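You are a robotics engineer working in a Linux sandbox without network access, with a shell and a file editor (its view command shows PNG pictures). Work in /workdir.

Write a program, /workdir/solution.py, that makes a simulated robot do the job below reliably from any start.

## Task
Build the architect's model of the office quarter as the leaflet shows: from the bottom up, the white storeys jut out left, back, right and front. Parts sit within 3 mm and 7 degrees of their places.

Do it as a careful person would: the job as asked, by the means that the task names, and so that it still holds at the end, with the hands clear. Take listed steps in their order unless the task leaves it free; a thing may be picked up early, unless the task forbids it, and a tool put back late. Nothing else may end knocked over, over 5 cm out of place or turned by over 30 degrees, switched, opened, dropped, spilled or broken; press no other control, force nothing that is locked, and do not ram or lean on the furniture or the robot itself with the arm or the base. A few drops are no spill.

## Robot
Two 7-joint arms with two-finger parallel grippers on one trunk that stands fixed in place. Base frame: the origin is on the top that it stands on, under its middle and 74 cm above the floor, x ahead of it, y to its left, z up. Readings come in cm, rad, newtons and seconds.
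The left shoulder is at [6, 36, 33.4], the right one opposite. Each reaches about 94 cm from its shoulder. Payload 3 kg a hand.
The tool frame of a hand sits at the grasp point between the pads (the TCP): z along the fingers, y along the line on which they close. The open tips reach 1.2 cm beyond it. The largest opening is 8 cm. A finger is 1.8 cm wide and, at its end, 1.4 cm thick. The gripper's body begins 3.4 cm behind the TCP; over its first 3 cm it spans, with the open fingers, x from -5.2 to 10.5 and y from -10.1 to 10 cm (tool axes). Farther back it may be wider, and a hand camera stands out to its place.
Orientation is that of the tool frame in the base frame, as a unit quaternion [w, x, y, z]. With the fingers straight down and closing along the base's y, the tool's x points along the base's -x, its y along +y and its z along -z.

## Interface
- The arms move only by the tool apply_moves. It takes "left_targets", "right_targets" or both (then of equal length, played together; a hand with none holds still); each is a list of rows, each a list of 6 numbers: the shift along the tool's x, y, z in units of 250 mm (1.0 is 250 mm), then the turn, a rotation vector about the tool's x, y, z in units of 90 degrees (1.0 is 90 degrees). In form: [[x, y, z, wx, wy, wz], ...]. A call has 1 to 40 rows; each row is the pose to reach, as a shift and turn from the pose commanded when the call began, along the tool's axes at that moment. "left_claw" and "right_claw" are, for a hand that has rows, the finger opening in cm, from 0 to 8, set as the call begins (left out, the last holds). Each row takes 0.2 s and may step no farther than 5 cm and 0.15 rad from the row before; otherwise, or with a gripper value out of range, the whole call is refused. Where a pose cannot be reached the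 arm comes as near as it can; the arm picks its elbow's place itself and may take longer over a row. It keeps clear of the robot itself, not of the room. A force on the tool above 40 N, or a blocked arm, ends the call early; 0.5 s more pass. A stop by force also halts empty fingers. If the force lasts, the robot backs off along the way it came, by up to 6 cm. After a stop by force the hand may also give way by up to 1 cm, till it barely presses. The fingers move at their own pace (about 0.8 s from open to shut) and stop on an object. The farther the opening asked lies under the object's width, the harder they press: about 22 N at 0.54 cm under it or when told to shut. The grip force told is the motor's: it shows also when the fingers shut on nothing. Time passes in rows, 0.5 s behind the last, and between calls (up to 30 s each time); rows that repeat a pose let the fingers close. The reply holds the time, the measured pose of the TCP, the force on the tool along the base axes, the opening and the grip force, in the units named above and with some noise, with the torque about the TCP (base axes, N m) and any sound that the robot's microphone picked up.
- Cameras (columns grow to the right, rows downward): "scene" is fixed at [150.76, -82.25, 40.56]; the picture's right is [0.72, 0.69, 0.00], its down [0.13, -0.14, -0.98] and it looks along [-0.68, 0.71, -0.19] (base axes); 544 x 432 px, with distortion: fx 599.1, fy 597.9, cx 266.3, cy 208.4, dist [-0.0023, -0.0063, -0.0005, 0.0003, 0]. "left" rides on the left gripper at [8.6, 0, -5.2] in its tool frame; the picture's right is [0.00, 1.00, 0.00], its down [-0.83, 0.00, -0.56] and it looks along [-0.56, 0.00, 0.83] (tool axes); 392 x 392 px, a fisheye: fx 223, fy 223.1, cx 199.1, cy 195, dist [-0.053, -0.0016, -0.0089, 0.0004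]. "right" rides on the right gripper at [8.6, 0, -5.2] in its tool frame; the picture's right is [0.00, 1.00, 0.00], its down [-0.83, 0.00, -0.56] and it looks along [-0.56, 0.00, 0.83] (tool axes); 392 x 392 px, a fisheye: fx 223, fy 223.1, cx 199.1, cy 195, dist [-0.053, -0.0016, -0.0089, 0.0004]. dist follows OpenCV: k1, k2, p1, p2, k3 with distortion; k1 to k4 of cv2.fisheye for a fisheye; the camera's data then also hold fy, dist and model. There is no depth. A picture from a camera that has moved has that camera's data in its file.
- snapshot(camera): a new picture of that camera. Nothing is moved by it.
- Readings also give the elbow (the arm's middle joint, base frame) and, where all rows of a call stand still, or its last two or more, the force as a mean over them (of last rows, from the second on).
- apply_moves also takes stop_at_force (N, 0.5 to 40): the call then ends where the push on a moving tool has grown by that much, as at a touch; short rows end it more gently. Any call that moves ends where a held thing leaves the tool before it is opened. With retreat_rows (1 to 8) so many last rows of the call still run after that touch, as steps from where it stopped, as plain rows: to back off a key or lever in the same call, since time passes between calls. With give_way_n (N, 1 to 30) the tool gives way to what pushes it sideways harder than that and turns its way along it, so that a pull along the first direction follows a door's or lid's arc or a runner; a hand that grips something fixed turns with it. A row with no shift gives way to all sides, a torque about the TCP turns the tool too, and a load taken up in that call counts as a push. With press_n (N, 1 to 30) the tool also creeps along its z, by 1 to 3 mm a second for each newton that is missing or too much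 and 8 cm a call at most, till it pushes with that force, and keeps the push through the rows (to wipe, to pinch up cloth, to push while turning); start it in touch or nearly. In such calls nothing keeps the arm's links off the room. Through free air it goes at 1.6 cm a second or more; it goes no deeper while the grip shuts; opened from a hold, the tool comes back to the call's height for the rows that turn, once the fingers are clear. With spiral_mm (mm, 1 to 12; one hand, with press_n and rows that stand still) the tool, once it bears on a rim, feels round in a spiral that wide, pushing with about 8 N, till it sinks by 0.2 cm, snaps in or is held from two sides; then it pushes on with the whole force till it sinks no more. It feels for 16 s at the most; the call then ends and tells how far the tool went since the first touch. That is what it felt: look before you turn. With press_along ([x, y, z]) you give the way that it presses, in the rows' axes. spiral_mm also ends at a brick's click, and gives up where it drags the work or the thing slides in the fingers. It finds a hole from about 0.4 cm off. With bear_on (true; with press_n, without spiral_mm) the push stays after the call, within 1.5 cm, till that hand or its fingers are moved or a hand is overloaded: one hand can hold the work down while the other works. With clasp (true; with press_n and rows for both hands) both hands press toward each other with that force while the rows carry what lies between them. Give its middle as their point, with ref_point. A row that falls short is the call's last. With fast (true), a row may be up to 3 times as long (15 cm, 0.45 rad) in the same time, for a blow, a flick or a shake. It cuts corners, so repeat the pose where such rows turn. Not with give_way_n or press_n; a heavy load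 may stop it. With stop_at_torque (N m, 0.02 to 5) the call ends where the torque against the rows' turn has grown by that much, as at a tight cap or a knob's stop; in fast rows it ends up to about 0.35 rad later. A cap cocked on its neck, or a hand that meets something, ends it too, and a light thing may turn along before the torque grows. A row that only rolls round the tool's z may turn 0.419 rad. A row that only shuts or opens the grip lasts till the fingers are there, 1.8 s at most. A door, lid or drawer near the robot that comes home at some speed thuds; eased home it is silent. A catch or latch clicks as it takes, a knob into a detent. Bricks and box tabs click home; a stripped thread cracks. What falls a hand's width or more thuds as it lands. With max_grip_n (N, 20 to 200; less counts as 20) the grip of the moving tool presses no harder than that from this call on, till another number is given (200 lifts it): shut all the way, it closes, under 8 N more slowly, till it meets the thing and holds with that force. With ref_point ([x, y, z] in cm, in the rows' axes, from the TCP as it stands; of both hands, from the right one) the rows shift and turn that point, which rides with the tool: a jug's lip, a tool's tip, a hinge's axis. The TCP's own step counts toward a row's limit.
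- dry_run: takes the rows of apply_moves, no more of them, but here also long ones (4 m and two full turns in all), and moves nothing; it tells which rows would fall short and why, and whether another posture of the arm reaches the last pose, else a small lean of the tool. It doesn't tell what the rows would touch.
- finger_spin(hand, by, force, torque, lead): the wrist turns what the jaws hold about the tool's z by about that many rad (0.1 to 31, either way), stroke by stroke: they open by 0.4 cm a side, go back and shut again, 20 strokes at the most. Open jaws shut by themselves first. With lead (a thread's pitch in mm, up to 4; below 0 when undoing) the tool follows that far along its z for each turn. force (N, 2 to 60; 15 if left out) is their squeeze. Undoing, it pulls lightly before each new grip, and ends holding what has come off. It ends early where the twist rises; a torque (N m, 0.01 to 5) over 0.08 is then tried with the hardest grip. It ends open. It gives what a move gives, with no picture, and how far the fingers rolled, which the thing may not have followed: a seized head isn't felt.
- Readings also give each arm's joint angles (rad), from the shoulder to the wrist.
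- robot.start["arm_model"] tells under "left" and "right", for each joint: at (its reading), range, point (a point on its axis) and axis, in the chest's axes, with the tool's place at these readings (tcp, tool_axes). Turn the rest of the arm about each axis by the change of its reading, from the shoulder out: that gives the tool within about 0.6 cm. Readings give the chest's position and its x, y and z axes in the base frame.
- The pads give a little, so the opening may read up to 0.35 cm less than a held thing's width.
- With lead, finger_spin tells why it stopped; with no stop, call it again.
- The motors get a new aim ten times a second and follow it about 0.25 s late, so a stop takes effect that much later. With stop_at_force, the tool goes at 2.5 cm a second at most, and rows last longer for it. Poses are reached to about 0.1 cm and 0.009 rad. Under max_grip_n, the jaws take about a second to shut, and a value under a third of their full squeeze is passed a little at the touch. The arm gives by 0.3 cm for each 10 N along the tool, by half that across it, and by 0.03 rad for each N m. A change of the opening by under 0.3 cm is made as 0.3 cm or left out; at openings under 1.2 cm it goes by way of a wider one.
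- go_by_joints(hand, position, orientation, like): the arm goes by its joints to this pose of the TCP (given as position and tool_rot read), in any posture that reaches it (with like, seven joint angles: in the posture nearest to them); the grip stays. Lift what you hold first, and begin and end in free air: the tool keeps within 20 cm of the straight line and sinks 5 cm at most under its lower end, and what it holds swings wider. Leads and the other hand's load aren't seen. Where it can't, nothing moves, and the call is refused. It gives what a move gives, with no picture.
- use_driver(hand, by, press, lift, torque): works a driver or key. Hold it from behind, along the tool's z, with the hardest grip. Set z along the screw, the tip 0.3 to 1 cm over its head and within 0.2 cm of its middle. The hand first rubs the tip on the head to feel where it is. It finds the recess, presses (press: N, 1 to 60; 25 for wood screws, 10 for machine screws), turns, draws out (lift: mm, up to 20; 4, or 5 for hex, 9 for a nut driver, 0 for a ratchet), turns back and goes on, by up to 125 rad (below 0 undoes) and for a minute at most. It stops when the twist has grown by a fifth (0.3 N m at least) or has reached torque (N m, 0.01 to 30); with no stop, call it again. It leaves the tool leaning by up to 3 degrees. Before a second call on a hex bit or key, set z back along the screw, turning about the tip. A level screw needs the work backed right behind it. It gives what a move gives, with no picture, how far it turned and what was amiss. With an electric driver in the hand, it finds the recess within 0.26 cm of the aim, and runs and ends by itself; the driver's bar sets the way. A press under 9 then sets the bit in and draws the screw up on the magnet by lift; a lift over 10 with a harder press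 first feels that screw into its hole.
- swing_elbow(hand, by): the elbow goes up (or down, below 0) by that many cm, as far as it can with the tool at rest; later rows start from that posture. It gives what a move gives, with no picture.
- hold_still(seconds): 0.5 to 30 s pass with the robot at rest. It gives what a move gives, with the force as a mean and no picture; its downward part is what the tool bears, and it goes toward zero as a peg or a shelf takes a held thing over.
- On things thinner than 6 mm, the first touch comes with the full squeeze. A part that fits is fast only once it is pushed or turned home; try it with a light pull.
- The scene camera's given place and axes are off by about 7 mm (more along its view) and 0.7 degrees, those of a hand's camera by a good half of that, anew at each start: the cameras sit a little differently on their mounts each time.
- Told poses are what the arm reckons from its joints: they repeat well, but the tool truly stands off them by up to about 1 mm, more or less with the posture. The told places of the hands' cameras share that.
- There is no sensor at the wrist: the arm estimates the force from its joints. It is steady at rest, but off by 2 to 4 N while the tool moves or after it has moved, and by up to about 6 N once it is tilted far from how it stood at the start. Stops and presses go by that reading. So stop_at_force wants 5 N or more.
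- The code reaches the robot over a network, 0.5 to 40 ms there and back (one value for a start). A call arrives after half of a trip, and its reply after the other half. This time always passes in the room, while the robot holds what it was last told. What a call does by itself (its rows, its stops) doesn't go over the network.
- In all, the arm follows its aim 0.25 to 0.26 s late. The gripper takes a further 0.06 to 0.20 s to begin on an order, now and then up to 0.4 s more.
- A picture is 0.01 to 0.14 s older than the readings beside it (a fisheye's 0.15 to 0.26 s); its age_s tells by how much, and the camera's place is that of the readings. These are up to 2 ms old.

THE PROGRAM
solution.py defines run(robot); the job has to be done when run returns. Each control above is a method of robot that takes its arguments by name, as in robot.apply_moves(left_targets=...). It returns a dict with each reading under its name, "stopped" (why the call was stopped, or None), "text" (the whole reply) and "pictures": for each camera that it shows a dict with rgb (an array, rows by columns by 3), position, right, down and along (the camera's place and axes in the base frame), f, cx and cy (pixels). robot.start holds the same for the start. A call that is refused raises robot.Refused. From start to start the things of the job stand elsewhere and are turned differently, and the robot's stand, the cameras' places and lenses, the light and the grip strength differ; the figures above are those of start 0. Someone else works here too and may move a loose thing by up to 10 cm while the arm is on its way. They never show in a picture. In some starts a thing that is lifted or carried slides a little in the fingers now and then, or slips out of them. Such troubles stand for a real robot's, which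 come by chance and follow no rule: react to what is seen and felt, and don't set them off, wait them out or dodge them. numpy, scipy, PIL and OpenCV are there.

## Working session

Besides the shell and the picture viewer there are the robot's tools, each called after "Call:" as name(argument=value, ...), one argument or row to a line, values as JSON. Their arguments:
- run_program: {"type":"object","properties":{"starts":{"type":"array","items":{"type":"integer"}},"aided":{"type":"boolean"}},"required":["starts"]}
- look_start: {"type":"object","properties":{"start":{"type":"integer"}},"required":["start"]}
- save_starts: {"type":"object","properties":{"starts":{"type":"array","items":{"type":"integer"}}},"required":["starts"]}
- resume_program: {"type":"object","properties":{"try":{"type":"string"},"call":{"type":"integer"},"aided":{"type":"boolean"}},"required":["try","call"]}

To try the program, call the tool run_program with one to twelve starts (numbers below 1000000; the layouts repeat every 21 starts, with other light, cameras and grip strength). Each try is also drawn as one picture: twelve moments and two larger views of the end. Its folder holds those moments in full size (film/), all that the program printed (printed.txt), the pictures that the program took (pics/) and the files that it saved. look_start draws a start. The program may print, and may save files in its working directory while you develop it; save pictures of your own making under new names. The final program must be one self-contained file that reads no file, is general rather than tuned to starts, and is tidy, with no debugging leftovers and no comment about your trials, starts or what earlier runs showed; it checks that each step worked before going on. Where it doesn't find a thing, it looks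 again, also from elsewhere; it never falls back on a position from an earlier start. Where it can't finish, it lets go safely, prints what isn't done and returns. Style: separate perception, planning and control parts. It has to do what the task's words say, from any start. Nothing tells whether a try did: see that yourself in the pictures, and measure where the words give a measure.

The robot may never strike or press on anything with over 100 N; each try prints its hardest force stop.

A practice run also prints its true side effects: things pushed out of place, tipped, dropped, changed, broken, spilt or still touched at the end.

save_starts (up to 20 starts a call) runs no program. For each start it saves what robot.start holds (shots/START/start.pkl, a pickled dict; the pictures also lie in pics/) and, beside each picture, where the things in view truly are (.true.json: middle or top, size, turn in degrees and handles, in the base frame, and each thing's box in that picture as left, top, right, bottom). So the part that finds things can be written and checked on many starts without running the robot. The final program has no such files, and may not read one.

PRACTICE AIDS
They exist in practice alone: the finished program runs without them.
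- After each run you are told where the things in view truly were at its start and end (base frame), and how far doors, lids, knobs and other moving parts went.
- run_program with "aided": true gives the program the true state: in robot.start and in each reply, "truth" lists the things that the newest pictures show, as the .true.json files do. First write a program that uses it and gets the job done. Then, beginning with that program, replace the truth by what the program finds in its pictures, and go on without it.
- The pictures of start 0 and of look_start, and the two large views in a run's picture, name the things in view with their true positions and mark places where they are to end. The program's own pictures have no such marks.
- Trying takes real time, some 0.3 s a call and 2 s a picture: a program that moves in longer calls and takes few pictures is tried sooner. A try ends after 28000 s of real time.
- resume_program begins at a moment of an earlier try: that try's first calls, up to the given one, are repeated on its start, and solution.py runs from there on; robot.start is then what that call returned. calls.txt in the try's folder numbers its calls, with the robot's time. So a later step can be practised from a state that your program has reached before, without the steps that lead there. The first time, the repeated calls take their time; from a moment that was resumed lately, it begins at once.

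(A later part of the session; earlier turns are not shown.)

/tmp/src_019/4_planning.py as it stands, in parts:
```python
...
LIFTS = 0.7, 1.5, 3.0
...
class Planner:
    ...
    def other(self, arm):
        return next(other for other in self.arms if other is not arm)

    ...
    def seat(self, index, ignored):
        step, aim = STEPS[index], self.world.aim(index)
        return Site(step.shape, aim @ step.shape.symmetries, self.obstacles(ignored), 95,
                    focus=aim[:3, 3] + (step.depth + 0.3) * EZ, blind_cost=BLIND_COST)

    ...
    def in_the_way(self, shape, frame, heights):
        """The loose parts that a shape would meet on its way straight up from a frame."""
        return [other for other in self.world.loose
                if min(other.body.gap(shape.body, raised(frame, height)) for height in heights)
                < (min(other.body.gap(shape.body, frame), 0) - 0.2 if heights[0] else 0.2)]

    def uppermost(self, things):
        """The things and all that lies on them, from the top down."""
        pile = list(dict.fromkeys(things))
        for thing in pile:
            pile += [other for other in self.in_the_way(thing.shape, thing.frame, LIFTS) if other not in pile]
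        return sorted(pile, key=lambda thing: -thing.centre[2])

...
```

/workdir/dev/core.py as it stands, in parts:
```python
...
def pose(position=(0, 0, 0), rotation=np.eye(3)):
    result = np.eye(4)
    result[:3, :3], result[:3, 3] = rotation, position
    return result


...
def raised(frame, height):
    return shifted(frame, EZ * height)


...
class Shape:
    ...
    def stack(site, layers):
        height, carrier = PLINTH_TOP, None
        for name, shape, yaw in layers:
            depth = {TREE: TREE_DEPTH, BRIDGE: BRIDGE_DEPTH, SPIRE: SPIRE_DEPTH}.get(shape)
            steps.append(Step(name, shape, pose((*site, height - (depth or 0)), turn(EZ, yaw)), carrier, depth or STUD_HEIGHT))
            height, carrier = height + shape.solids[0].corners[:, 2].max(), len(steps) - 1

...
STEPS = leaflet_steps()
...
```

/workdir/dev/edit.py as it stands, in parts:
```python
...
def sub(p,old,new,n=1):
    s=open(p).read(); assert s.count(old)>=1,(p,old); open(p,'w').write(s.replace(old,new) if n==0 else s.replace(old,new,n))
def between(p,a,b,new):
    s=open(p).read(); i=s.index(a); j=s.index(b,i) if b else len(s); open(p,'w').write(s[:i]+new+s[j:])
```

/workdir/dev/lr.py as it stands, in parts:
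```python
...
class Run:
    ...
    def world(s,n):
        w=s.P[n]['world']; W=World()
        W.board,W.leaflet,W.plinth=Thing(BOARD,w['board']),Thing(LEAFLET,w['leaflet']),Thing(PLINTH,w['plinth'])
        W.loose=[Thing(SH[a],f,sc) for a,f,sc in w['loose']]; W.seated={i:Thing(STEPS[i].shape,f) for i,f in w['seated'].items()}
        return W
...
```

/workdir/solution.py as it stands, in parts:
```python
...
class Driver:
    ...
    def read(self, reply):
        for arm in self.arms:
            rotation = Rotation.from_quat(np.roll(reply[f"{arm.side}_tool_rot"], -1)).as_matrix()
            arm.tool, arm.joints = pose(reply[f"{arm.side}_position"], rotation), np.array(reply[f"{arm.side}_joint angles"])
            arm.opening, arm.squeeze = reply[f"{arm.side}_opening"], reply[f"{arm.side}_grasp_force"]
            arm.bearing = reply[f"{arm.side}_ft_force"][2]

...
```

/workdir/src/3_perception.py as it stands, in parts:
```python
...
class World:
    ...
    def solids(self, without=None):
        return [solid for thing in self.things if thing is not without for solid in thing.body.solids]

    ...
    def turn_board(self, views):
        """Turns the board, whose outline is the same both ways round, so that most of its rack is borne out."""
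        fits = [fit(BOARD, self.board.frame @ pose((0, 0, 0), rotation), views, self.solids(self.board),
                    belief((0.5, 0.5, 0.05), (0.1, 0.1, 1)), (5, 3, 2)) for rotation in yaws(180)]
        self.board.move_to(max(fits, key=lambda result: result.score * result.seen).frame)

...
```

```bash
cd /workdir; sed -n 330,650p src/4_planning.py
```

```text
                strains = arm.strain(np.r_[tools, [backed(tool, STAND_OFF) for tool in tools]], self.obstacles)
                costs[variants] += strains.reshape(2, -1).max(0)
            for variant in np.argsort(costs):
                if costs[variant] >= best.cost:
                    break
                cost, opening = self.approach(grasp, variant)
                if costs[variant] + cost < best.cost:
                    best = Stance(costs[variant] + cost, arm, self.frames[variant], grasp, opening)
            self.stances[key] = best
        return self.stances[key]


class Way:
    """Finds paths for a moving body among obstacles. One that escapes may begin too near, if it gets no nearer.

    On its way across, the body stays clear even if it hangs lower by the droop.
    """

    def __init__(self, body, obstacles, escapes, droop=0.0):
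        self.body, self.obstacles, self.escapes, self.droop = body, obstacles, escapes, droop

    def straight(self, start, end, least, long_way=False):
        """Tool poses that keep the least gap, in shorter rows where it is narrow; else None."""
        tools, narrowest = leg(start, end, long_way), CRUISE_GAP
        widest = self.obstacles.gap(self.body, start) if self.escapes else np.inf
        for tool in tools:
            gap = self.obstacles.gap(self.body, tool)
            if gap < min(least, widest - 0.1):
                return None
            narrowest, widest = min(narrowest, gap), max(widest, gap)
        return tools if narrowest >= CRUISE_GAP else leg(start, end, long_way, ROW_SHIFT / 3)

    def near(self, start, end, resting):
        """A straight path that comes no closer to things than the body is at a resting pose."""
        return self.straight(start, end, min(self.obstacles.gap(self.body, resting) - 0.15, LEAST_GAP))

    def clear_below(self, tools):
        return not self.droop or all(self.obstacles.gap(self.body, raised(tool, -self.droop)) >= LEAST_GAP for tool in tools)

    def over(self, start, goal):
        """Paths that go up, across and down, the lowest first."""
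        twist, least = twist_between(start, goal), CRUISE_GAP
        nearby = np.linalg.norm(twist[:2]) < 3 and np.linalg.norm(twist[3:]) < 0.2
        if nearby:
            least = np.clip(0.8 * min(self.obstacles.gap(self.body, end) for end in (start, goal)), LEAST_GAP, CRUISE_GAP)
        for height in np.arange(min(start[2, 3], goal[2, 3]), 46, 2.5):
            first, last = (raised(end, max(0, height - end[2, 3])) for end in (start, goal))
            for long_way in (False, True):
                lowest = min((self.body.skin @ tool[2, :3]).min() + tool[2, 3] for tool in [first] + leg(first, last, long_way))
                across = self.straight(first, last, least, long_way) if lowest >= CRUISE_FLOOR or nearby > long_way else None
                if across is not None and (nearby or self.clear_below(across)):
                    up, down = self.near(start, first, start), self.near(last, goal, goal)
                    if up is None or down is None:
                        return
                    yield up + across + down


class Planner:
    """Chooses grasps, handovers, viewpoints and routes that keep clear of what is known."""

    def __init__(self, world, arms):
        self.world, self.arms = world, arms
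        self.failures = []

    def other(self, arm):
        return next(other for other in self.arms if other is not arm)

    def obstacles(self, without=()):
        return Body.joined([TABLE, UNSEEN] + [thing.body for thing in self.world.things if thing not in without])

    def route(self, arm, goal, opening=None):
        """Tool poses to a goal, or None if there is no way. At either end the hand may first draw back."""
        body, obstacles = arm.moving_body(opening), Body.joined([self.obstacles(), self.other(arm).standing_body()])
        for out, back, escapes in ((0, 0, False), (6, 0, False), (0, 6, False), (6, 6, False), (12, 12, False), (0, 0, True)):
            way = Way(body, obstacles, escapes, LONGEST_SLIDE if arm.load and not escapes else 0.0)
            start, end = backed(arm.tool, out), backed(goal, back)
            leaving, arriving = way.near(arm.tool, start, arm.tool), way.near(end, goal, goal)
            if leaving is not None and arriving is not None:
                for tools in itertools.islice(way.over(start, end), 8):
                    if arm.can_follow(leaving + tools + arriving + [goal], way.obstacles):
                        return leaving + tools + arriving
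        return None

    def way_up(self, arm):
        """Tool poses into free air well away from the shoulder, whatever the elbow does on the way; else None."""
        way = Way(arm.moving_body(), Body.joined([self.obstacles(), self.other(arm).standing_body()]), True)
        outward = (arm.tool[:3, 3] - arm.shoulder) * (1, 1, 0)
        above = raised(arm.tool, max(0, FREE_AIR - arm.tool[2, 3]))
        further = shifted(above, unit(outward) * max(0, FREE_REACH - np.linalg.norm(outward)))
        return next(itertools.chain(way.over(arm.tool, further), [way.near(arm.tool, above, arm.tool)]))

    def viewpoints(self, arms, eye, target, yaw=None):
        """Arms and tool poses that put a camera at the eye and look at the target, the easiest first."""
        obstacles, options = self.obstacles(), []
        uprights = yaws(30, yaw or 0, (yaw or 0) + 359) @ POINTING_DOWN
        rotations = np.array([rotation_onto(upright @ CAMERA_MOUNT[:3, 2], unit(target - eye)) @ upright for upright in uprights])
        tools = np.array([pose(eye - rotation @ CAMERA_MOUNT[:3, 3], rotation) for rotation in rotations])
        leans = degrees_between(rotations[..., 2], -EZ)
        for arm in arms:
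            wish = tool_yaw(arm.tool[:3, :3]) if yaw is None else yaw
            costs = arm.strain(tools, obstacles) + np.where(leans < 46, (leans / 40) ** 2, np.inf)
            costs += np.abs(wrapped_degrees(tool_yaw(rotations) - wish)) / (120 if yaw is None else 20)
            costs += np.linalg.norm(arm.tool[:3, 3] - eye) / 40
            body = arm.moving_body(8.0 if arm.load is None else None)
            options += [(cost, arm, tool) for cost, tool in zip(costs, tools) if cost < np.inf
                        and obstacles.gap(body, tool) >= CRUISE_GAP and transform(tool, body.skin)[:, 2].min() >= CRUISE_FLOOR]
        return [option[1:] for option in sorted(options, key=lambda option: option[0])]

    def note_failure(self, stance):
        self.failures.append((stance.arm, stance.frame @ stance.grasp.hold))

    def doubted(self, stance):
        """The stance, at a higher cost for each time that one at its place has failed, and more so if it was alike."""
        if stance.frame is None:
            return stance
        twists = [(arm, twist_between(tool, stance.frame @ stance.grasp.hold)) for arm, tool in self.failures]
        doubt = sum(2.0 if arm is stance.arm and np.linalg.norm(twist[3:]) < 0.3 else 0.7
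                    for arm, twist in twists if np.linalg.norm(twist[:3]) < 1.5)
        return stance._replace(cost=stance.cost + doubt)

    def source(self, thing, ignored=(), least=LEAST_GAP, foreseen=()):
        frames = rolled_level(thing.shape, thing.frame) @ thing.shape.symmetries
        obstacles = Body.joined([self.obstacles([thing, *ignored]), *foreseen])
        return Site(thing.shape, frames, obstacles, 62, focus=thing.centre + 0.3 * EZ, least=least)

    def seat(self, index, ignored):
        step, aim = STEPS[index], self.world.aim(index)
        return Site(step.shape, aim @ step.shape.symmetries, self.obstacles(ignored), 95,
                    focus=aim[:3, 3] + (step.depth + 0.3) * EZ, blind_cost=BLIND_COST)

    def free_spots(self, thing, shunned, least, holder):
        """A site with the roomiest spots of the board near a part but far from shunned points, and its rests there."""
        shape, board = thing.shape, self.world.board
        spots = transform(board.frame, grid((0, 0, RACK_TOP), BOARD.corners.max(0)[:2] - shape.radius - 2, 1.5))
        others = [solid for solid in self.world.solids(thing) if solid is not board.body.solids[0]]
        room = Body(others).distances(spots, shape.radius + 4) - shape.radius
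        costs = 2 * (1 - room / 4) ** 2 + np.linalg.norm(spots - thing.centre, axis=1) / 30 + np.where(room < 0.3, 50, 0)
        for point in shunned:
            costs += (16 - np.linalg.norm(spots - point, axis=1)).clip(0)
        costs += 2 - self.world.leaflet.body.distances(spots, 12) / 12 - self.world.plinth.body.distances(spots, 12) / 12
        costs += (np.abs(spots[:, 1]) > 45) + (spots[:, 0] < 40)
        if holder:
            costs += (-holder.outward * spots[:, 1] - 16).clip(0)
        rests = [(np.eye(3), 8 * shape.is_peg), (turn(EX, 90), 3), (turn(EX, -90), 3), (turn(EX, 180), 9)]
        frames, frame_costs = [], []
        for _ in range(3):
            spot, cost = spots[costs.argmin()], costs.min()
            costs[np.linalg.norm(spots - spot, axis=1) < 8] = np.inf
            for (rest, rest_cost), yaw in itertools.product(rests[:2] if shape.is_peg else rests, yaws(30)):
                frame = pose(spot - yaw @ rest @ shape.centre, yaw @ rest)
                frame = raised(frame, BOARD_TOP - transform(frame, shape.skin)[:, 2].min())
                if not shape.is_round or shape.is_peg or abs(rest[2, 2]) > 0.5:
                    for symmetry in shape.symmetries[::6 if shape.is_round else 4]:
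                        frames.append(frame @ symmetry)
                        frame_costs.append(cost + rest_cost)
        return Site(shape, np.array(frames), self.obstacles([thing]), 62, np.array(frame_costs), least=least)

    def stances(self, site, budget, target=None, firm=True):
        """The stances at a site within a budget, the cheapest first; with a target, only those that may suit that too."""
        result, sites = [], [site, target] if target else [site]
        for grasp in grasps(site.shape):
            spare = budget - grasp.cost
            if (grasp.firm or not firm) and sum(each.lean_costs(grasp).min() for each in sites) <= spare \
                    and grasp.fits and sum(each.open_costs(grasp).min() for each in sites) <= spare:
                result += [self.doubted(site.stance(arm, grasp)) for arm in self.arms]
        result = [stance._replace(cost=stance.cost + stance.grasp.cost) for stance in result]
        return sorted((stance for stance in result if stance.cost < np.inf), key=lambda stance: stance.cost)

    def meeting(self, thing, give, take):
        """The cost and the two stances for passing a part between the arms, or None."""
        obstacles = self.obstacles([thing])
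        for cost, symmetry, opening, release in pairings(give.grasp, take.grasp)[:2]:
            frames, costs = self.meeting_frames(give, symmetry @ take.grasp.hold)
            sides = [(give.arm, give.grasp.hold), (take.arm, symmetry @ take.grasp.hold)]
            for arm, hold in sides:
                costs += arm.strain(np.r_[frames @ hold, frames @ backed(hold, STAND_OFF)], obstacles).reshape(2, -1).max(0) / 2
            for index in np.argsort(costs)[:np.isfinite(costs).sum()]:
                tools = [frames[index] @ hold for _, hold in sides]
                if all(obstacles.gap(hand_body(4.0), tool) >= CRUISE_GAP + 0.4
                       and transform(tool, HAND_BACK.skin)[:, 2].min() > CRUISE_FLOOR for tool in tools):
                    return cost + costs[index], (give._replace(frame=frames[index], opening=release),
                                                 take._replace(frame=frames[index] @ symmetry, opening=opening))
        return None

    def meeting_frames(self, give, other_hold):
        """Poses of a part in the air, with their costs, at which the two hands that hold it form a V."""
        ours, theirs = give.grasp.hold[:3, 2], other_hold[:3, 2]
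        up, aside = -unit(ours + theirs), unit(theirs - ours) * give.arm.outward
        upright = np.array([np.cross(aside, up), aside, up])
        frames, costs = [], []
        for spot, height, yaw, lean in itertools.product(grid(self.world.board.centre * (1, 0, 0), (0, 12), 12),
                                                         (15, 21, 32), (-25, 0, 25), (0, 20)):
            rotation = turn(EZ, yaw) @ turn(EY, lean) @ upright
            frames.append(pose(spot + height * EZ - rotation @ give.grasp.hold[:3, 3], rotation))
            costs.append((height - 15) / 12 + 0.5 * (np.linalg.norm((spot - self.world.plinth.centre)[:2]) < 14))
        return np.array(frames), np.array(costs)

    def direct_plans(self, thing, picks, target, seats):
        drops = [self.doubted(target.stance(pick.arm, pick.grasp)) for pick in picks]
        return [Plan(pick.cost + drop.cost, thing, pick, None, drop, seats) for pick, drop in zip(picks, drops) if drop.cost < np.inf]

    def handover_plans(self, thing, picks, drops, budget):
        pairs = [(pick.cost + drop.cost + HANDOVER_COST, pick, drop) for pick in picks for drop in drops if pick.arm is not drop.arm]
        plans = []
        for cost, pick, drop in sorted(pairs, key=lambda pair: pair[0])[:150]:
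            if cost > budget or len(plans) >= 4:
                break
            meeting = self.meeting(thing, pick, drop)
            if meeting:
                plans.append(Plan(cost + meeting[0], thing, pick, meeting[1], drop, True))
        return plans

    def plan_seating(self, index, things, ignored=(), held=None):
        """The cheapest plan that takes one of the things, or the one held in a stance, to a step's seat."""
        sites = [(thing, None if held else self.source(thing, ignored), self.seat(index, [thing, *ignored])) for thing in things]
        best = None
        for budget in (0.7, 2, 4, 7, 11, 16):
            plans = []
            for thing, source, target in sites:
                plans += self.direct_plans(thing, [held] if held else self.stances(source, budget, target), target, True)
                if budget > HANDOVER_COST:
                    spare = (budget - HANDOVER_COST) / 2 + 1
                    picks = [held] if held else self.stances(source, spare)
                    plans += self.handover_plans(thing, picks, self.stances(target, spare), budget + 3)
            best = min(plans, key=lambda plan: plan.cost, default=None)
            if best and best.cost <= 1.2 * budget + 1.8:
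                break
        return best

    def plan_set_down(self, thing, held=None, shunned=(), least=LEAST_GAP):
        """The cheapest plan that takes a thing, or the one held in a stance, to a free spot."""
        target = self.free_spots(thing, shunned, least if held else LEAST_GAP, held and held.arm)
        source = None if held else self.source(thing, least=least)
        for budget in (3, 7, 12):
            picks = [held] if held else self.stances(source, budget, firm=False)
            picks = [pick for arm in self.arms for pick in [pick for pick in picks if pick.arm is arm][:4]]
            plans = self.direct_plans(thing, picks, target, False)
            if plans:
                return min(plans, key=lambda plan: plan.cost)
        return None

    def plan_straightening(self, index):
        """The cheapest stance at the crown of a leaning tree from which it can be set upright, or None."""
        thing = self.world.seated[index]
        site = Site(TREE, rolled_level(TREE, thing.frame) @ TREE.symmetries, self.obstacles([thing]), 80,
                    focus=thing.centre + 0.3 * EZ, rises=[0.3])
        righting = self.world.righting(index, thing.frame)
        for stance in (stance for budget in (0.7, 2, 4, 7, 12) for stance in self.stances(site, budget, firm=budget < 7)):
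            tool, grasp = righting @ stance.frame @ stance.grasp.hold, stance.grasp
            if 4 * PEG_RADIUS < grasp.width and abs(grasp.hold[2, 1]) < 0.1 and approach(site.obstacles, tool, grasp.width)[1]:
                return stance
        return None

    def in_the_way(self, shape, frame, heights):
        """The loose parts that a shape would meet on its way straight up from a frame."""
        return [other for other in self.world.loose
                if min(other.body.gap(shape.body, raised(frame, height)) for height in heights)
                < (min(other.body.gap(shape.body, frame), 0) - 0.2 if heights[0] else 0.2)]

    def uppermost(self, things):
        """The things and all that lies on them, from the top down."""
        pile = list(dict.fromkeys(things))
        for thing in pile:
            pile += [other for other in self.in_the_way(thing.shape, thing.frame, LIFTS) if other not in pile]
        return sorted(pile, key=lambda thing: -thing.centre[2])

    def crowd_round(self, index, things):
        """The loose parts that keep the hand from the best way to do a step, and the points where they do."""
        wish = self.plan_seating(index, things, self.world.loose)
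        if wish is None:
            return [], []
        stances = wish.pick, wish.drop
        return [other for other in self.world.loose if other is not wish.thing and any(
            approach(other.body, stance.frame @ stance.grasp.hold, stance.grasp.width)[0] > 2 for stance in stances)
        ], [stance.frame[:3, 3] for stance in stances]

    def detours(self, index, free, covers, desperate):
        """Plans, or None for each that fails, that make a step easier by moving a part to a free spot."""
        for thing in covers:
            yield self.plan_set_down(thing)
        for thing in free:
            yield None if thing.moves else self.plan_set_down(thing)
        crowd, points = self.crowd_round(index, free)
        for thing in sorted(crowd, key=lambda thing: thing.moves):
            yield None if thing.moves > 1 else self.plan_set_down(thing, shunned=points)
        for least, thing in itertools.product((0.0, -0.2), covers + free + crowd) if desperate else ():
            yield self.plan_set_down(thing, shunned=[thing.centre], least=least)

    def plan_rescue(self, thing):
        """A plan that takes a part away if the growing model would shut it in; else None."""
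        world = self.world
        if world.plinth.body.distances(thing.centre[None], 12)[0] >= 12:
            return None
        last = max(index for index, step in enumerate(STEPS) if step.shape is thing.shape)
        model = [STEPS[index].shape.body.placed(world.place(index)) for index in range(last)]
        site = self.source(thing, world.loose, foreseen=model)
        for stance in (stance for budget in (0.5, 3, 7, 10) for stance in self.stances(site, budget, firm=False)):
            if approach(Body.joined([UNSEEN, *model]), stance.frame @ stance.grasp.hold, stance.grasp.width, 0.5)[1]:
                return None
        return self.plan_set_down(thing)

    def plan_step(self, index):
        """The next thing to carry for a step: its part, or first a part to a spot where it is not in the way."""
        shape = STEPS[index].shape
        on_seat = self.in_the_way(shape, self.world.aim(index), (0, 1.5, 3))
        covers = {thing: [other for other in on_seat + self.in_the_way(shape, thing.frame, LIFTS) if other is not thing]
                  for thing in self.world.loose if thing.shape is shape}
        free = [thing for thing in covers if not covers[thing]]
        plan = self.plan_seating(index, free)
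        if plan and plan.cost < DETOUR_COST:
            return plan
        pile = self.uppermost(itertools.chain(*covers.values()) if covers else on_seat)
        return next(filter(None, self.detours(index, free, pile, plan is None)), plan)
```

```bash
cd /workdir; cat dev/build.sh; sed -n 1,30p src/1_geometry.py; bash dev/build.sh final; awk '{ if (length($0)>130) c++; if (length($0)>120) d++ } END {print c, d, NR}' solution.py; awk 'length($0)>130 {print FILENAME":"FNR": "length($0)}' src/*; python3 - <<'EOF'
import ast,re,collections
s=open('/workdir/solution.py').read(); t=ast.parse(s)
words=collections.Counter(re.findall(r'[A-Za-z_]\w*',s))
for n in ast.walk(t):
    if isinstance(n,(ast.FunctionDef,ast.ClassDef)) and words[n.name]<2: print('unused def',n.name)
    if isinstance(n,ast.Name) and isinstance(n.ctx,ast.Store) and words[n.id]<2: print('unused name',n.id)
    if isinstance(n,ast.Attribute) and isinstance(n.ctx,ast.Store) and words[n.attr]<2: print('unused attr',n.attr)
    if isinstance(n,ast.alias) and words[(n.asname or n.name).split('.')[-1]]<2: print('unused import',n.name)
    if isinstance(n,ast.FunctionDef):
        used={x.id for x in ast.walk(n) if isinstance(x,ast.Name) and isinstance(x.ctx,ast.Load)}
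        for a in n.args.args:
            if a.arg not in used and a.arg!='self': print('unused arg',n.name,a.arg)
        for x in ast.walk(n):
            if isinstance(x,ast.Name) and isinstance(x.ctx,ast.Store) and x.id not in used and x.id!='_': print('unused local',n.name,x.id)
for p in re.findall(r'"(\w+)": \(-?\d', s):
    if s.count('"%s"'%p)<2: print('unused paint',p)
EOF
```

```text
#!/bin/bash
# build.sh        -> dev/core.py + solution.py with debug hooks ; build.sh final -> clean solution.py
cd /workdir; cat src/[1-6]_*.py > dev/core.py
if [ "$1" = final ]; then cp dev/core.py solution.py; else cat dev/core.py dev/debug.py > solution.py; fi
"""Builds the architect's model of the office quarter with two arms.

Lengths are in cm, poses are 4x4 matrices in the robot's base frame. The file has six parts:
geometry, the kit (shapes and the leaflet's steps), perception, planning, control and the job.
"""
import contextlib
import itertools
from collections import Counter, namedtuple
from functools import cached_property, lru_cache

import cv2
import numpy as np
from scipy.spatial import ConvexHull
from scipy.spatial.distance import cdist
from scipy.spatial.transform import Rotation

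# ======================================================================================
# Geometry
# ======================================================================================

EX, EY, EZ = np.eye(3)


def unit(v):
    v = np.asarray(v, float)
    return v / (np.linalg.norm(v, axis=-1, keepdims=True) + 1e-12)


def turn(axis, degrees):
    return Rotation.from_rotvec(unit(axis) * np.radians(degrees)).as_matrix()
13 79 2856
src/2_kit.py:202: 141
src/2_kit.py:265: 133
src/3_perception.py:424: 131
src/3_perception.py:718: 136
src/3_perception.py:823: 131
src/4_planning.py:90: 131
src/4_planning.py:102: 142
src/4_planning.py:529: 134
src/4_planning.py:532: 133
src/6_job.py:73: 139
src/6_job.py:158: 131
src/6_job.py:279: 131
src/6_job.py:457: 131
```

```bash
cd /workdir/dev; cat > /tmp/e.py <<'EOF'
from edit import *
between(P, "    def in_the_way(self", "    def uppermost(", '''    def covering(self, thing):
        """The loose parts that a thing would meet on its way straight up."""
        def gap(other, lift):
            return other.body.gap(thing.shape.body, raised(thing.frame, lift))

        return [other for other in self.world.loose
                if other is not thing and min(gap(other, lift) for lift in LIFTS) < min(gap(other, 0), 0) - 0.2]

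    def on_seat(self, index):
        """The loose parts that lie on or over a step's seat."""
        body, aim = STEPS[index].shape.body, self.world.aim(index)
        return [thing for thing in self.world.loose
                if min(thing.body.gap(body, raised(aim, lift)) for lift in (0, 1.5, 3)) < 0.2]

''')
sub(P, "self.in_the_way(thing.shape, thing.frame, LIFTS) if other not in pile", "self.covering(thing) if other not in pile")
sub(P, """        shape = STEPS[index].shape
        on_seat = self.in_the_way(shape, self.world.aim(index), (0, 1.5, 3))
        covers = {thing: [other for other in on_seat + self.in_the_way(shape, thing.frame, LIFTS) if other is not thing]
                  for thing in self.world.loose if thing.shape is shape}
""", """        on_seat = self.on_seat(index)
        covers = {thing: [other for other in on_seat if other is not thing] + self.covering(thing)
                  for thing in self.world.loose if thing.shape is STEPS[index].shape}
""")
sub(V, "pose((0, 0, 0), rotation), views, self.solids(self.board)", "pose(rotation=rotation), views, self.solids(self.board)")
EOF
cat edit.py; PYTHONPATH=. python3 /tmp/e.py; grep -n "in_the_way" ../src/* debug.py fake.py; grep -n "def covering" -A22 ../src/4_planning.py
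cat > wrap.py <<'EOF'
import tokenize,io,ast,glob,sys
LIM=120
def once(s):
    lines=s.split('\n'); toks=list(tokenize.generate_tokens(io.StringIO(s).readline)); stack=[]; cands={}
    for i,t in enumerate(toks):
        if t.type==tokenize.OP and t.string in ')]}': stack.pop()
        ln=t.start[0]
        if stack and len(lines[ln-1])>LIM and t.start[1]>len(lines[ln-1])-len(lines[ln-1].lstrip()) and t.type not in (tokenize.NL,tokenize.NEWLINE):
            prev=toks[i-1]; kind=None
            if t.type==tokenize.NAME and t.string=='for': kind=0
            elif t.type==tokenize.NAME and t.string in('if','and','or','else'): kind=1
            elif prev.string==',' and t.string not in ')]}': kind=2
            elif t.type==tokenize.OP and t.string in '+@' and prev.string not in '([,': kind=4
            if kind is not None:
                ind=stack[-1]; rest=lines[ln-1][t.start[1]:]
                if t.start[1]<=LIM+1 and ind+len(rest)<=LIM and ind<t.start[1]-8:
                    cands.setdefault(ln,[]).append((len(stack)*10+kind*2-(t.start[1]/100 if kind==2 else -t.start[1]/100),t.start[1],ind))
        if t.type==tokenize.OP and t.string in '([{': stack.append(t.end[1])
    for ln in sorted(cands):
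        _,col,ind=min(cands[ln]); L=lines[ln-1]
        lines[ln-1:ln]=[L[:col].rstrip(),' '*ind+L[col:]]
        return '\n'.join(lines)
for f in sorted(glob.glob('/workdir/src/*.py')):
    s0=s=open(f).read()
    while (n:=once(s)): s=n
    assert ast.dump(ast.parse(s))==ast.dump(ast.parse(s0))
    open(f,'w').write(s)
EOF
cp -r ../src /tmp/src_prewrap; python3 wrap.py; diff -r /tmp/src_prewrap ../src | grep "^>" ; echo; awk 'length($0)>120 {print FILENAME":"FNR": "$0}' ../src/*
```

```text
K='/workdir/src/2_kit.py'; P='/workdir/src/4_planning.py'; J='/workdir/src/6_job.py'; V='/workdir/src/3_perception.py'; C='/workdir/src/5_control.py'; G='/workdir/src/1_geometry.py'; D='/workdir/dev/debug.py'
def sub(p,old,new,n=1):
    s=open(p).read(); assert s.count(old)>=1,(p,old); open(p,'w').write(s.replace(old,new) if n==0 else s.replace(old,new,n))
def between(p,a,b,new):
    s=open(p).read(); i=s.index(a); j=s.index(b,i) if b else len(s); open(p,'w').write(s[:i]+new+s[j:])
583:    def covering(self, thing):
584-        """The loose parts that a thing would meet on its way straight up."""
585-        def gap(other, lift):
586-            return other.body.gap(thing.shape.body, raised(thing.frame, lift))
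587-
588-        return [other for other in self.world.loose
589-                if other is not thing and min(gap(other, lift) for lift in LIFTS) < min(gap(other, 0), 0) - 0.2]
590-
591-    def on_seat(self, index):
592-        """The loose parts that lie on or over a step's seat."""
593-        body, aim = STEPS[index].shape.body, self.world.aim(index)
594-        return [thing for thing in self.world.loose
595-                if min(thing.body.gap(body, raised(aim, lift)) for lift in (0, 1.5, 3)) < 0.2]
596-
597-    def uppermost(self, things):
598-        """The things and all that lies on them, from the top down."""
599-        pile = list(dict.fromkeys(things))
600-        for thing in pile:
601-            pile += [other for other in self.covering(thing) if other not in pile]
602-        return sorted(pile, key=lambda thing: -thing.centre[2])
603-
604-    def crowd_round(self, index, things):
605-        """The loose parts that keep the hand from the best way to do a step, and the points where they do."""
>     xs, ys = (np.arange(-int(half / step + 0.5), int(half / step + 0.5) + 1) * step
>               for half in np.broadcast_to(reach, 2))
>         edges = {tuple(sorted(pair))
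>                  for face in ConvexHull(self.corners).simplices for pair in itertools.combinations(face, 2)}
>     "mirror": (-0.5, 0.05, 0.005), "plan": (-0.8, 0.08, 0.06), "cell": (-1.1, -0.48, -0.11),
>           "wire": (-0.35, -0.18, -0.04),
>                 across = [-side_b * axes[b] * min(rim, size[b]),
>                           -side_a * axes[a] * min(rim if b < 2 else np.inf, size[a])]
>             self.add_panel(centre, np.cross(EZ, out) * (half[0] - 0.19, half[1] - 0.19, 0), EZ * 0.285 * pitch, paint,
>                            wall)
>         offsets = [[0] if other in (axis, 2)
>                    else [step for step in (0, -1.2, 1.2, -2.4, 2.4) if abs(step) < half[other] - 0.4]
>         shape.grips += [Grip(shape.solids[0].centre + offset, closing, size[axis],
>                              0.4 * np.linalg.norm(offset) + (axis == 2), (0, 0.4, 0.8))
>         shape.grips += [Grip((side * 1.3, 0, 2.5), EY, 2.0, 0.6, (0, 0.4)),
>                         Grip((side * 2.6, 0, 2.3), EY, 2.0, 1.2, (0, 0.4)),
>                         Grip((side * 2.6, 0, 1.65), EZ, 3.3, 2.0, (0.2, 0.7)),
>                         Grip((side * 0.7, 0, 2.65), EZ, 1.3, 2.0, (0.2, 0.7))]
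>                    Grip((0, 0, 0.95), None, 0.54, 3.0, (0.7,), False),
>                    Grip((0, 0, 0.1), None, 0.54, 3.0, (0.45, 0.7), False),
>                    Grip((0, 0, 1.6), None, 1.4, 1.5, (0.45, 0.7), False),
>                    Grip((0, 0, 3.4), None, 0.47, 3.0, (0.7,), False),
>                    Grip((0, 0, 4.6), None, 0.4, 3.0, (0, 0.45, 0.7), False),
>                    Grip((0, 0, 2.8), EZ, 5.6, 6.0, (0, 0.6), False),
>                                                      (-2.5, -1), (-2.5, -8), (3, -8), (3.5, -2.5), (11, -8.5)]], EZ,
>                     "grey")
>     printed = {"paper": [(-10, 7), (2, 6), (6, 4), (18, 5)], "navy": [(14.5, 6.6)],
>                "teal": [(14.7, 2.4), (15.1, 2.4), (-2.8, 3)],
>                "lawn": [(9.2, 2.3), (13.6, 4.6), (15.7, 4.6), (-6.6, 3.6)],
>                "green": [(8.5, 3.1), (8.5, 1.7), (10, 1.7)],
>             steps.append(Step(name, shape, pose((*site, height - (depth or 0)), turn(EZ, yaw)), carrier,
>                               depth or STUD_HEIGHT))
>     stack(TOWER_SITE,
>           [("lobby block", LOBBY, 0), ("storey jutting left", STOREY, 180), ("storey jutting back", STOREY, 90),
>             self.paint_maps[paint] = (255 * np.sqrt(paint_match(self.raw_tones - self.camera.white,
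>                                                                 paint))).astype(np.uint8)
>     return np.vstack([yaws(step, end=360 / (shape.symmetry if index < 2 else 1)) @ face
>                       for index, face in enumerate(faces)])
>     return [frame @ anchored(shape, shape.anchor, rotation)
>             for rotation in turns] + [frame @ pose(EX * slide) for slide in slides]
>     if np.linalg.norm(ray) > 32 or degrees_between(ray, frame[:3, 2]) > 55 or view.sees(points[::6],
>                                                                                         solids).mean() < 0.9:
>     fits = [rated(free if np.allclose(marked, free.frame)
>                   else fit(shape, marked, views, solids, belief(0.7, 12), (3, 2)))]
>                 resting = fit(shape, raised(start, rise), views, solids, belief((0.7, 0.7, 0.03), (lean, lean, 12)),
>                               (3, 2))
>         rough += [(scores[index], anchored(shape, anchors[index], rotations[index]))
>                   for index in np.argsort(-scores)[:2]]
>         board = scan(BOARD, across, (*self.plinth.centre[:2], BOARD.anchor[2]), (9, 15), views, self.plinth.body.solids,
>                      level)
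>         leaflet = scan(LEAFLET, yaws(2, 60, 121) @ LEAFLET_LEAN, behind, (9, 27), views, [],
>                        belief((3, 3, 0.1), (1, 1, 5)))
>             starts = [shifted(thing.frame @ pose(0.7 * step * EX), shift * EX)
>                       for step in range(-steps, steps + 1) for shift in across]
>         result = fit(PLINTH, level, views, self.solids(self.plinth) + list(hiding),
>                      belief((0.4, 0.4, 0.08), (0.12, 0.12, 1.5)))
>             nudged = fit(shape, anchored(shape, anchors[scores.argmax()], rotations[scores.argmax()]), views, solids,
>                          prior)
>         return distance, np.degrees(Rotation.from_matrix((inverse(frame)
>                                                           @ place @ shape.symmetries)[:, :3, :3]).magnitude().min())
>         return [twisted(expected, np.r_[aside * axes[:, 0] - drop * EZ, np.radians(swing) * axes[:, 1]],
>                         view.tool[:3, 3])
>         self.parking = pose(self.shoulder + (44, 11 * self.outward + 3, -3),
>                             turn(EZ, -90 * self.outward) @ POINTING_DOWN)
>             error = np.c_[(tools[:, :3, 3] - position) / 40,
>                           Rotation.from_matrix(tools[:, :3, :3] @ rotation.transpose(0, 2, 1)).as_rotvec()]
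>         return np.minimum(np.minimum(joints - self.limits[:, 0], self.limits[:, 1] - joints).min(1),
>                           joints[:, 3] - 0.55)
>         sides = np.c_[tools[:, 1, :3] @ hand_corners(8.0).T + tools[:, 1, 3:],
>                       links[:, :, 1] - LINK_RADIUS * self.outward]
>         balls = [Solid.box(link - LINK_RADIUS * 0.8, link + LINK_RADIUS * 0.8)
>                  for link in self.links(self.joints[None])[0]]
>     rows = max(np.linalg.norm(shift) / stride,
>                (np.radians(abs(spin)) + np.linalg.norm(swings[1] - swings[0])) / ROW_TURN)
>     return [pose(start[:3, 3] + share * shift,
>                  Rotation.from_rotvec(swings[0] + share * (swings[1] - swings[0])).as_matrix()
>                 hold = pose(grip.point - (PAD_MIDDLE + setback) * along,
>                             np.c_[np.cross(closing, along), closing, along])
>                 costs[variants[self.obstacles.distances(points, 0.2).reshape(len(variants),
>                                                                              -1).min(1) < self.least]] = np.inf
>         return not self.droop or all(self.obstacles.gap(self.body, raised(tool, -self.droop)) >= LEAST_GAP
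>                                      for tool in tools)
>             least = np.clip(0.8 * min(self.obstacles.gap(self.body, end) for end in (start, goal)), LEAST_GAP,
>                             CRUISE_GAP)
>                 lowest = min((self.body.skin @ tool[2, :3]).min() + tool[2, 3]
>                              for tool in [first] + leg(first, last, long_way))
>                 across = self.straight(first, last, least,
>                                        long_way) if lowest >= CRUISE_FLOOR or nearby > long_way else None
>         for out, back, escapes in ((0, 0, False), (6, 0, False), (0, 6, False), (6, 6, False), (12, 12, False),
>                                    (0, 0, True)):
>         rotations = np.array([rotation_onto(upright @ CAMERA_MOUNT[:3, 2], unit(target - eye)) @ upright
>                               for upright in uprights])
>                         and obstacles.gap(body, tool) >= CRUISE_GAP
>                         and transform(tool, body.skin)[:, 2].min() >= CRUISE_FLOOR]
>         costs = 2 * (1 - room / 4) ** 2 + np.linalg.norm(spots - thing.centre, axis=1) / 30 + np.where(room < 0.3, 50,
>                                                                                                        0)
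>                 costs += arm.strain(np.r_[frames @ hold, frames @ backed(hold, STAND_OFF)],
>                                     obstacles).reshape(2, -1).max(0) / 2
>         return [Plan(pick.cost + drop.cost, thing, pick, None, drop, seats)
>                 for pick, drop in zip(picks, drops) if drop.cost < np.inf]
>         pairs = [(pick.cost + drop.cost + HANDOVER_COST, pick, drop)
>                  for pick in picks for drop in drops if pick.arm is not drop.arm]
>         sites = [(thing, None if held else self.source(thing, ignored), self.seat(index, [thing, *ignored]))
>                  for thing in things]
>                 plans += self.direct_plans(thing, [held]
>                                            if held else self.stances(source, budget, target), target, True)
>         for stance in (stance for budget in (0.7, 2, 4, 7, 12)
>                        for stance in self.stances(site, budget, firm=budget < 7)):
>             if 4 * PEG_RADIUS < grasp.width and abs(grasp.hold[2, 1]) < 0.1 and approach(site.obstacles, tool,
>                                                                                          grasp.width)[1]:
>             arm.tool, arm.joints = pose(reply[f"{arm.side}_position"],
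>                                         rotation), np.array(reply[f"{arm.side}_joint angles"])
>             self.command("go_by_joints", hand=arm.side, position=arm.tool[:3, 3].tolist(),
>                          orientation=orientation.tolist(),
>                                for radius, count in ((0.2, 6), (0.4, 8))
>                                for angle in np.arange(count) * 2 * np.pi / count]
>             self.driver.travel(arm, leg(arm.tool, raised(arm.tool, max(0, arm.parking[2, 3] + 2 - arm.tool[2, 3]))),
>                                8.0)
>                      for view in self.look(np.array([middle[0] + 5, middle[1] + 10 * arm.outward, 0]),
>                                            (-9, 0, OVERVIEW_HEIGHT), [arm], 0)]
>         spots = transform(self.world.board.frame,
>                           [(x + shift, y) + (BOARD_TOP,) for row, x in enumerate((-32, -16, 0, 16, 32))
>             self.look_closer(shape, [result.frame for result in found if not beyond_doubt(shape, result)],
>                              count - len(sure))
>             best = world.credit(shape, best_of([settle(shape, frame, views, solids),
>                                                 examine(shape, centre, views, solids)]))
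>             seats = [world.aim(index)
>                      for index in world.open_steps() if STEPS[index].shape is shape and index not in world.seated]
>                 plan = self.planner.plan_set_down(thing, arm.holding) or self.planner.plan_set_down(thing, arm.holding,
>                                                                                                     least=-0.6)
>             self.driver.feel(arm, tool_at(max(step.depth + 0.3, arm.load_frame[2, 3] - world.aim(index)[2, 3] - 0.4),
>                                           offset), 0.4)

../src/2_kit.py:339:     """The board that the kit lies on, with the rack for the trees and the spire. To the hands its holes are one slot."""
../src/3_perception.py:366:     return points[edges] - shape.anchor, tangents[edges], shape.spot_points[spots] - shape.anchor, shape.spot_paints[spots]
../src/3_perception.py:469:     """The brightness over a square of an upright block's top, round its stud; None if the view does not show it well."""
../src/3_perception.py:479:     """A level block's pose, turned so that its stud is where the views show one, or its socket, which is dark inside."""
../src/3_perception.py:623:     """Whether a find needs no closer look. From afar, slants of round parts are hard to tell, and so are sockets from studs."""
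../src/4_planning.py:91:         turns = Rotation.from_rotvec(((joints - self.rest)[..., None] * self.axes).reshape(-1, 3)).as_matrix().reshape(-1, 7, 3, 3)
../src/4_planning.py:120:         joints[:, 6] = np.radians(wrapped_degrees(tool_yaw(tools[:, :3, :3]) - tool_yaw(rotation))) * np.sign(axes[:, 6, 2])
../src/4_planning.py:192:         return Body.joined([hand, self.load.thing.shape.body.placed(inverse(self.load.grasp.hold))]) if self.load else hand
../src/4_planning.py:486:         costs += 2 - self.world.leaflet.body.distances(spots, 12) / 12 - self.world.plinth.body.distances(spots, 12) / 12
../src/4_planning.py:505:         """The stances at a site within a budget, the cheapest first; with a target, only those that may suit that too."""
../src/5_control.py:88:                 stopped, arm.commanded = "the arm fell short", tools[count - 1] if arm.bearing > TOUCH_FORCE else arm.tool
../src/6_job.py:190:         """Brings a hand from its stand-off to a part and closes it. The check refits the part in pictures on the way."""
../src/6_job.py:401:         """Turns the held tree about its hole till it stands straight, and lets it settle between the loosened fingers."""
```

```bash
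cd /workdir; sed -n 200,215p src/2_kit.py; sed -n 262,275p src/2_kit.py; sed -n 312,328p src/2_kit.py; sed -n 346,410p src/2_kit.py
```

```text
    if stud:
        shape.add_stud((0, 0, size[2]), stud, paint)
    for axis, closing in enumerate(np.eye(3)):
        offsets = [[0] if other in (axis, 2)
                   else [step for step in (0, -1.2, 1.2, -2.4, 2.4) if abs(step) < half[other] - 0.4]
                   for other in range(3)]
        shape.grips += [Grip(shape.solids[0].centre + offset, closing, size[axis],
                             0.4 * np.linalg.norm(offset) + (axis == 2), (0, 0.4, 0.8))
                        for offset in itertools.product(*offsets) if size[axis] < 7]
    return shape


def make_storey():
    return make_block("storey", (7.6, 5, 2.4), "white", 1, windows=(2.4, 2, "glass"), jut=2.6).finish()


def make_bridge():
    shape = Shape("footbridge", 2, 0.3)
    shape.add_box((-3.6, -1, 2.0), (3.6, 1, 2.8), "red")
    for side in (-1, 1):
        shape.add_box((side * 2.6 - 0.6, -1, 0.15), (side * 2.6 + 0.6, 1, 2.0), "red")
        shape.solids.append(Solid.box((side * 2.6 - 0.45, -0.85, 0), (side * 2.6 + 0.45, 0.85, 0.15)))
        shape.add_box((-3.6, side * 0.9 - 0.1, 2.8), (3.6, side * 0.9 + 0.1, 3.3), "red")
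        shape.grips += [Grip((side * 1.3, 0, 2.5), EY, 2.0, 0.6, (0, 0.4)),
                        Grip((side * 2.6, 0, 2.3), EY, 2.0, 1.2, (0, 0.4)),
                        Grip((side * 2.6, 0, 1.65), EZ, 3.3, 2.0, (0.2, 0.7)),
                        Grip((side * 0.7, 0, 2.65), EZ, 1.3, 2.0, (0.2, 0.7))]
    shape.grips += [Grip((0, 0, 2.5), EY, 2.0, 0, (0, 0.4)), Grip((0, 0, 2.5), EX, 7.2, 2.0, (0, 0.4, 0.7))]
    return shape.finish()

    shape.solids.append(Solid.box((-12, -9.5, 0), (12, 9.5, PLINTH_TOP)))

    def paint(x, y, half_x, half_y, name, ground="grey", ends=True):
        shape.add_panel((x, y, PLINTH_TOP), EY * half_y, -EX * half_x, name, ground, ends)
        spots = [(x + a * half_x, y + b * half_y, PLINTH_TOP) for a in (-0.7, 0.7) for b in (-0.7, -0.2, 0.2, 0.7)]
        shape.add_spots(spots, EZ, name)

    shape.add_panel((0, 0, PLINTH_TOP), EX * 11.85, EY * 9.35, "grey", "walnut")
    paint(0, 0, 1.2, 9.35, "river", ends=False)
    paint(*TOWER_SITE, 3.0, 3.0, "plot")
    paint(*WING_SITE, 4.6, 2.3, "clay")
    paint(6.75, 0.4, 4.75, 1.8, "lawn")
    paint(-7.75, -5.4, 3.75, 3.6, "lawn")
    for side in (-1, 1):
        shape.add_panel((2.6 * side, BRIDGE_SITE[1], PLINTH_TOP), EX * 0.65, EY * 1.05, "hole", "grey")
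    shape.add_disc((*HALL_SITE, PLINTH_TOP), 2.6, "sand", "grey")
    for site in TREE_SITES:
    shape.finish()
    shape.solids[1:] = [Solid.box((-12.5, y - 0.4, 0), (12.5, y + 0.4, top)) for y, top in
                        [(-12.8, RACK_TOP), (-12, RACK_TOP - TREE_DEPTH), (-11.2, RACK_TOP)]]
    return shape


def make_leaflet():
    """The leaflet on its stand, with its origin in the middle of its lower edge and z up its page."""
    shape = Shape("leaflet", 1, 1.2)
    shape.add_box((-21, 0, 0), (21, 0.4, 29.7), "paper", spots=False)
    shape.spacing = 0.6
    shape.add_panel((12.08, 0, 4.45), EX * 4.38, EZ * 3.45, "plan", "paper")
    shape.add_disc((14.9, 0, 2.4), 0.95, "teal", "plan", -EY)
    printed = {"paper": [(-10, 7), (2, 6), (6, 4), (18, 5)], "navy": [(14.5, 6.6)],
               "teal": [(14.7, 2.4), (15.1, 2.4), (-2.8, 3)],
               "lawn": [(9.2, 2.3), (13.6, 4.6), (15.7, 4.6), (-6.6, 3.6)],
               "green": [(8.5, 3.1), (8.5, 1.7), (10, 1.7)],
               "yellow": [(9.9, 5.7)], "slate": [(-1.8, 4.9)]}
    for paint, places in printed.items():
        shape.add_spots([(x, 0, z) for x, z in places], -EY, paint)
    shape.finish()
    shape.anchor = np.zeros(3)
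    page = shape.corners @ LEAFLET_LEAN.T
    shape.solids = [Solid(np.r_[page, page * (1, 1, 0) - EZ * LEAFLET_FOOT] @ LEAFLET_LEAN)]
    return shape


BOARD, LEAFLET = make_board(), make_leaflet()
PLINTH, WING, ROOF, HALL, DOME = make_plinth(), make_wing(), make_roof(), make_hall(), make_dome()
BRIDGE, TREE, LOBBY, STOREY = make_bridge(), make_tree(), make_lobby(), make_storey()
GARDEN, TOP, SPIRE = make_garden(), make_top(), make_spire()
BLOCKS = WING, ROOF, HALL, LOBBY, STOREY, GARDEN, TOP

# A step of the leaflet: the part's place in the plinth's frame (x to the right, y to the back),
# the index of the step whose part carries it, and how far it sinks over a stud or into a hole.
Step = namedtuple("Step", "name shape place carrier depth")


def leaflet_steps():
    steps = []

    def stack(site, layers):
        height, carrier = PLINTH_TOP, None
        for name, shape, yaw in layers:
            depth = {TREE: TREE_DEPTH, BRIDGE: BRIDGE_DEPTH, SPIRE: SPIRE_DEPTH}.get(shape)
            steps.append(Step(name, shape, pose((*site, height - (depth or 0)), turn(EZ, yaw)), carrier,
                              depth or STUD_HEIGHT))
            height, carrier = height + shape.solids[0].corners[:, 2].max(), len(steps) - 1

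    stack(WING_SITE, [("lower wing floor", WING, 0), ("upper wing floor", WING, 0), ("solar roof", ROOF, 0)])
    stack(HALL_SITE, [("round hall", HALL, 0), ("dome", DOME, 0)])
    stack(BRIDGE_SITE, [("footbridge", BRIDGE, 0)])
    for number, site in enumerate(TREE_SITES, 1):
        stack(site, [(f"tree {number}", TREE, 0)])
    stack(TOWER_SITE,
          [("lobby block", LOBBY, 0), ("storey jutting left", STOREY, 180), ("storey jutting back", STOREY, 90),
                       ("storey jutting right", STOREY, 0), ("storey jutting front", STOREY, -90),
                       ("roof garden", GARDEN, 0), ("tower top", TOP, 0), ("spire", SPIRE, 0)])
    return steps


STEPS = leaflet_steps()

# The parts by kind, from the plainest to tell apart to the hardest.
KIT = {shape: sum(step.shape is shape for step in STEPS)
```

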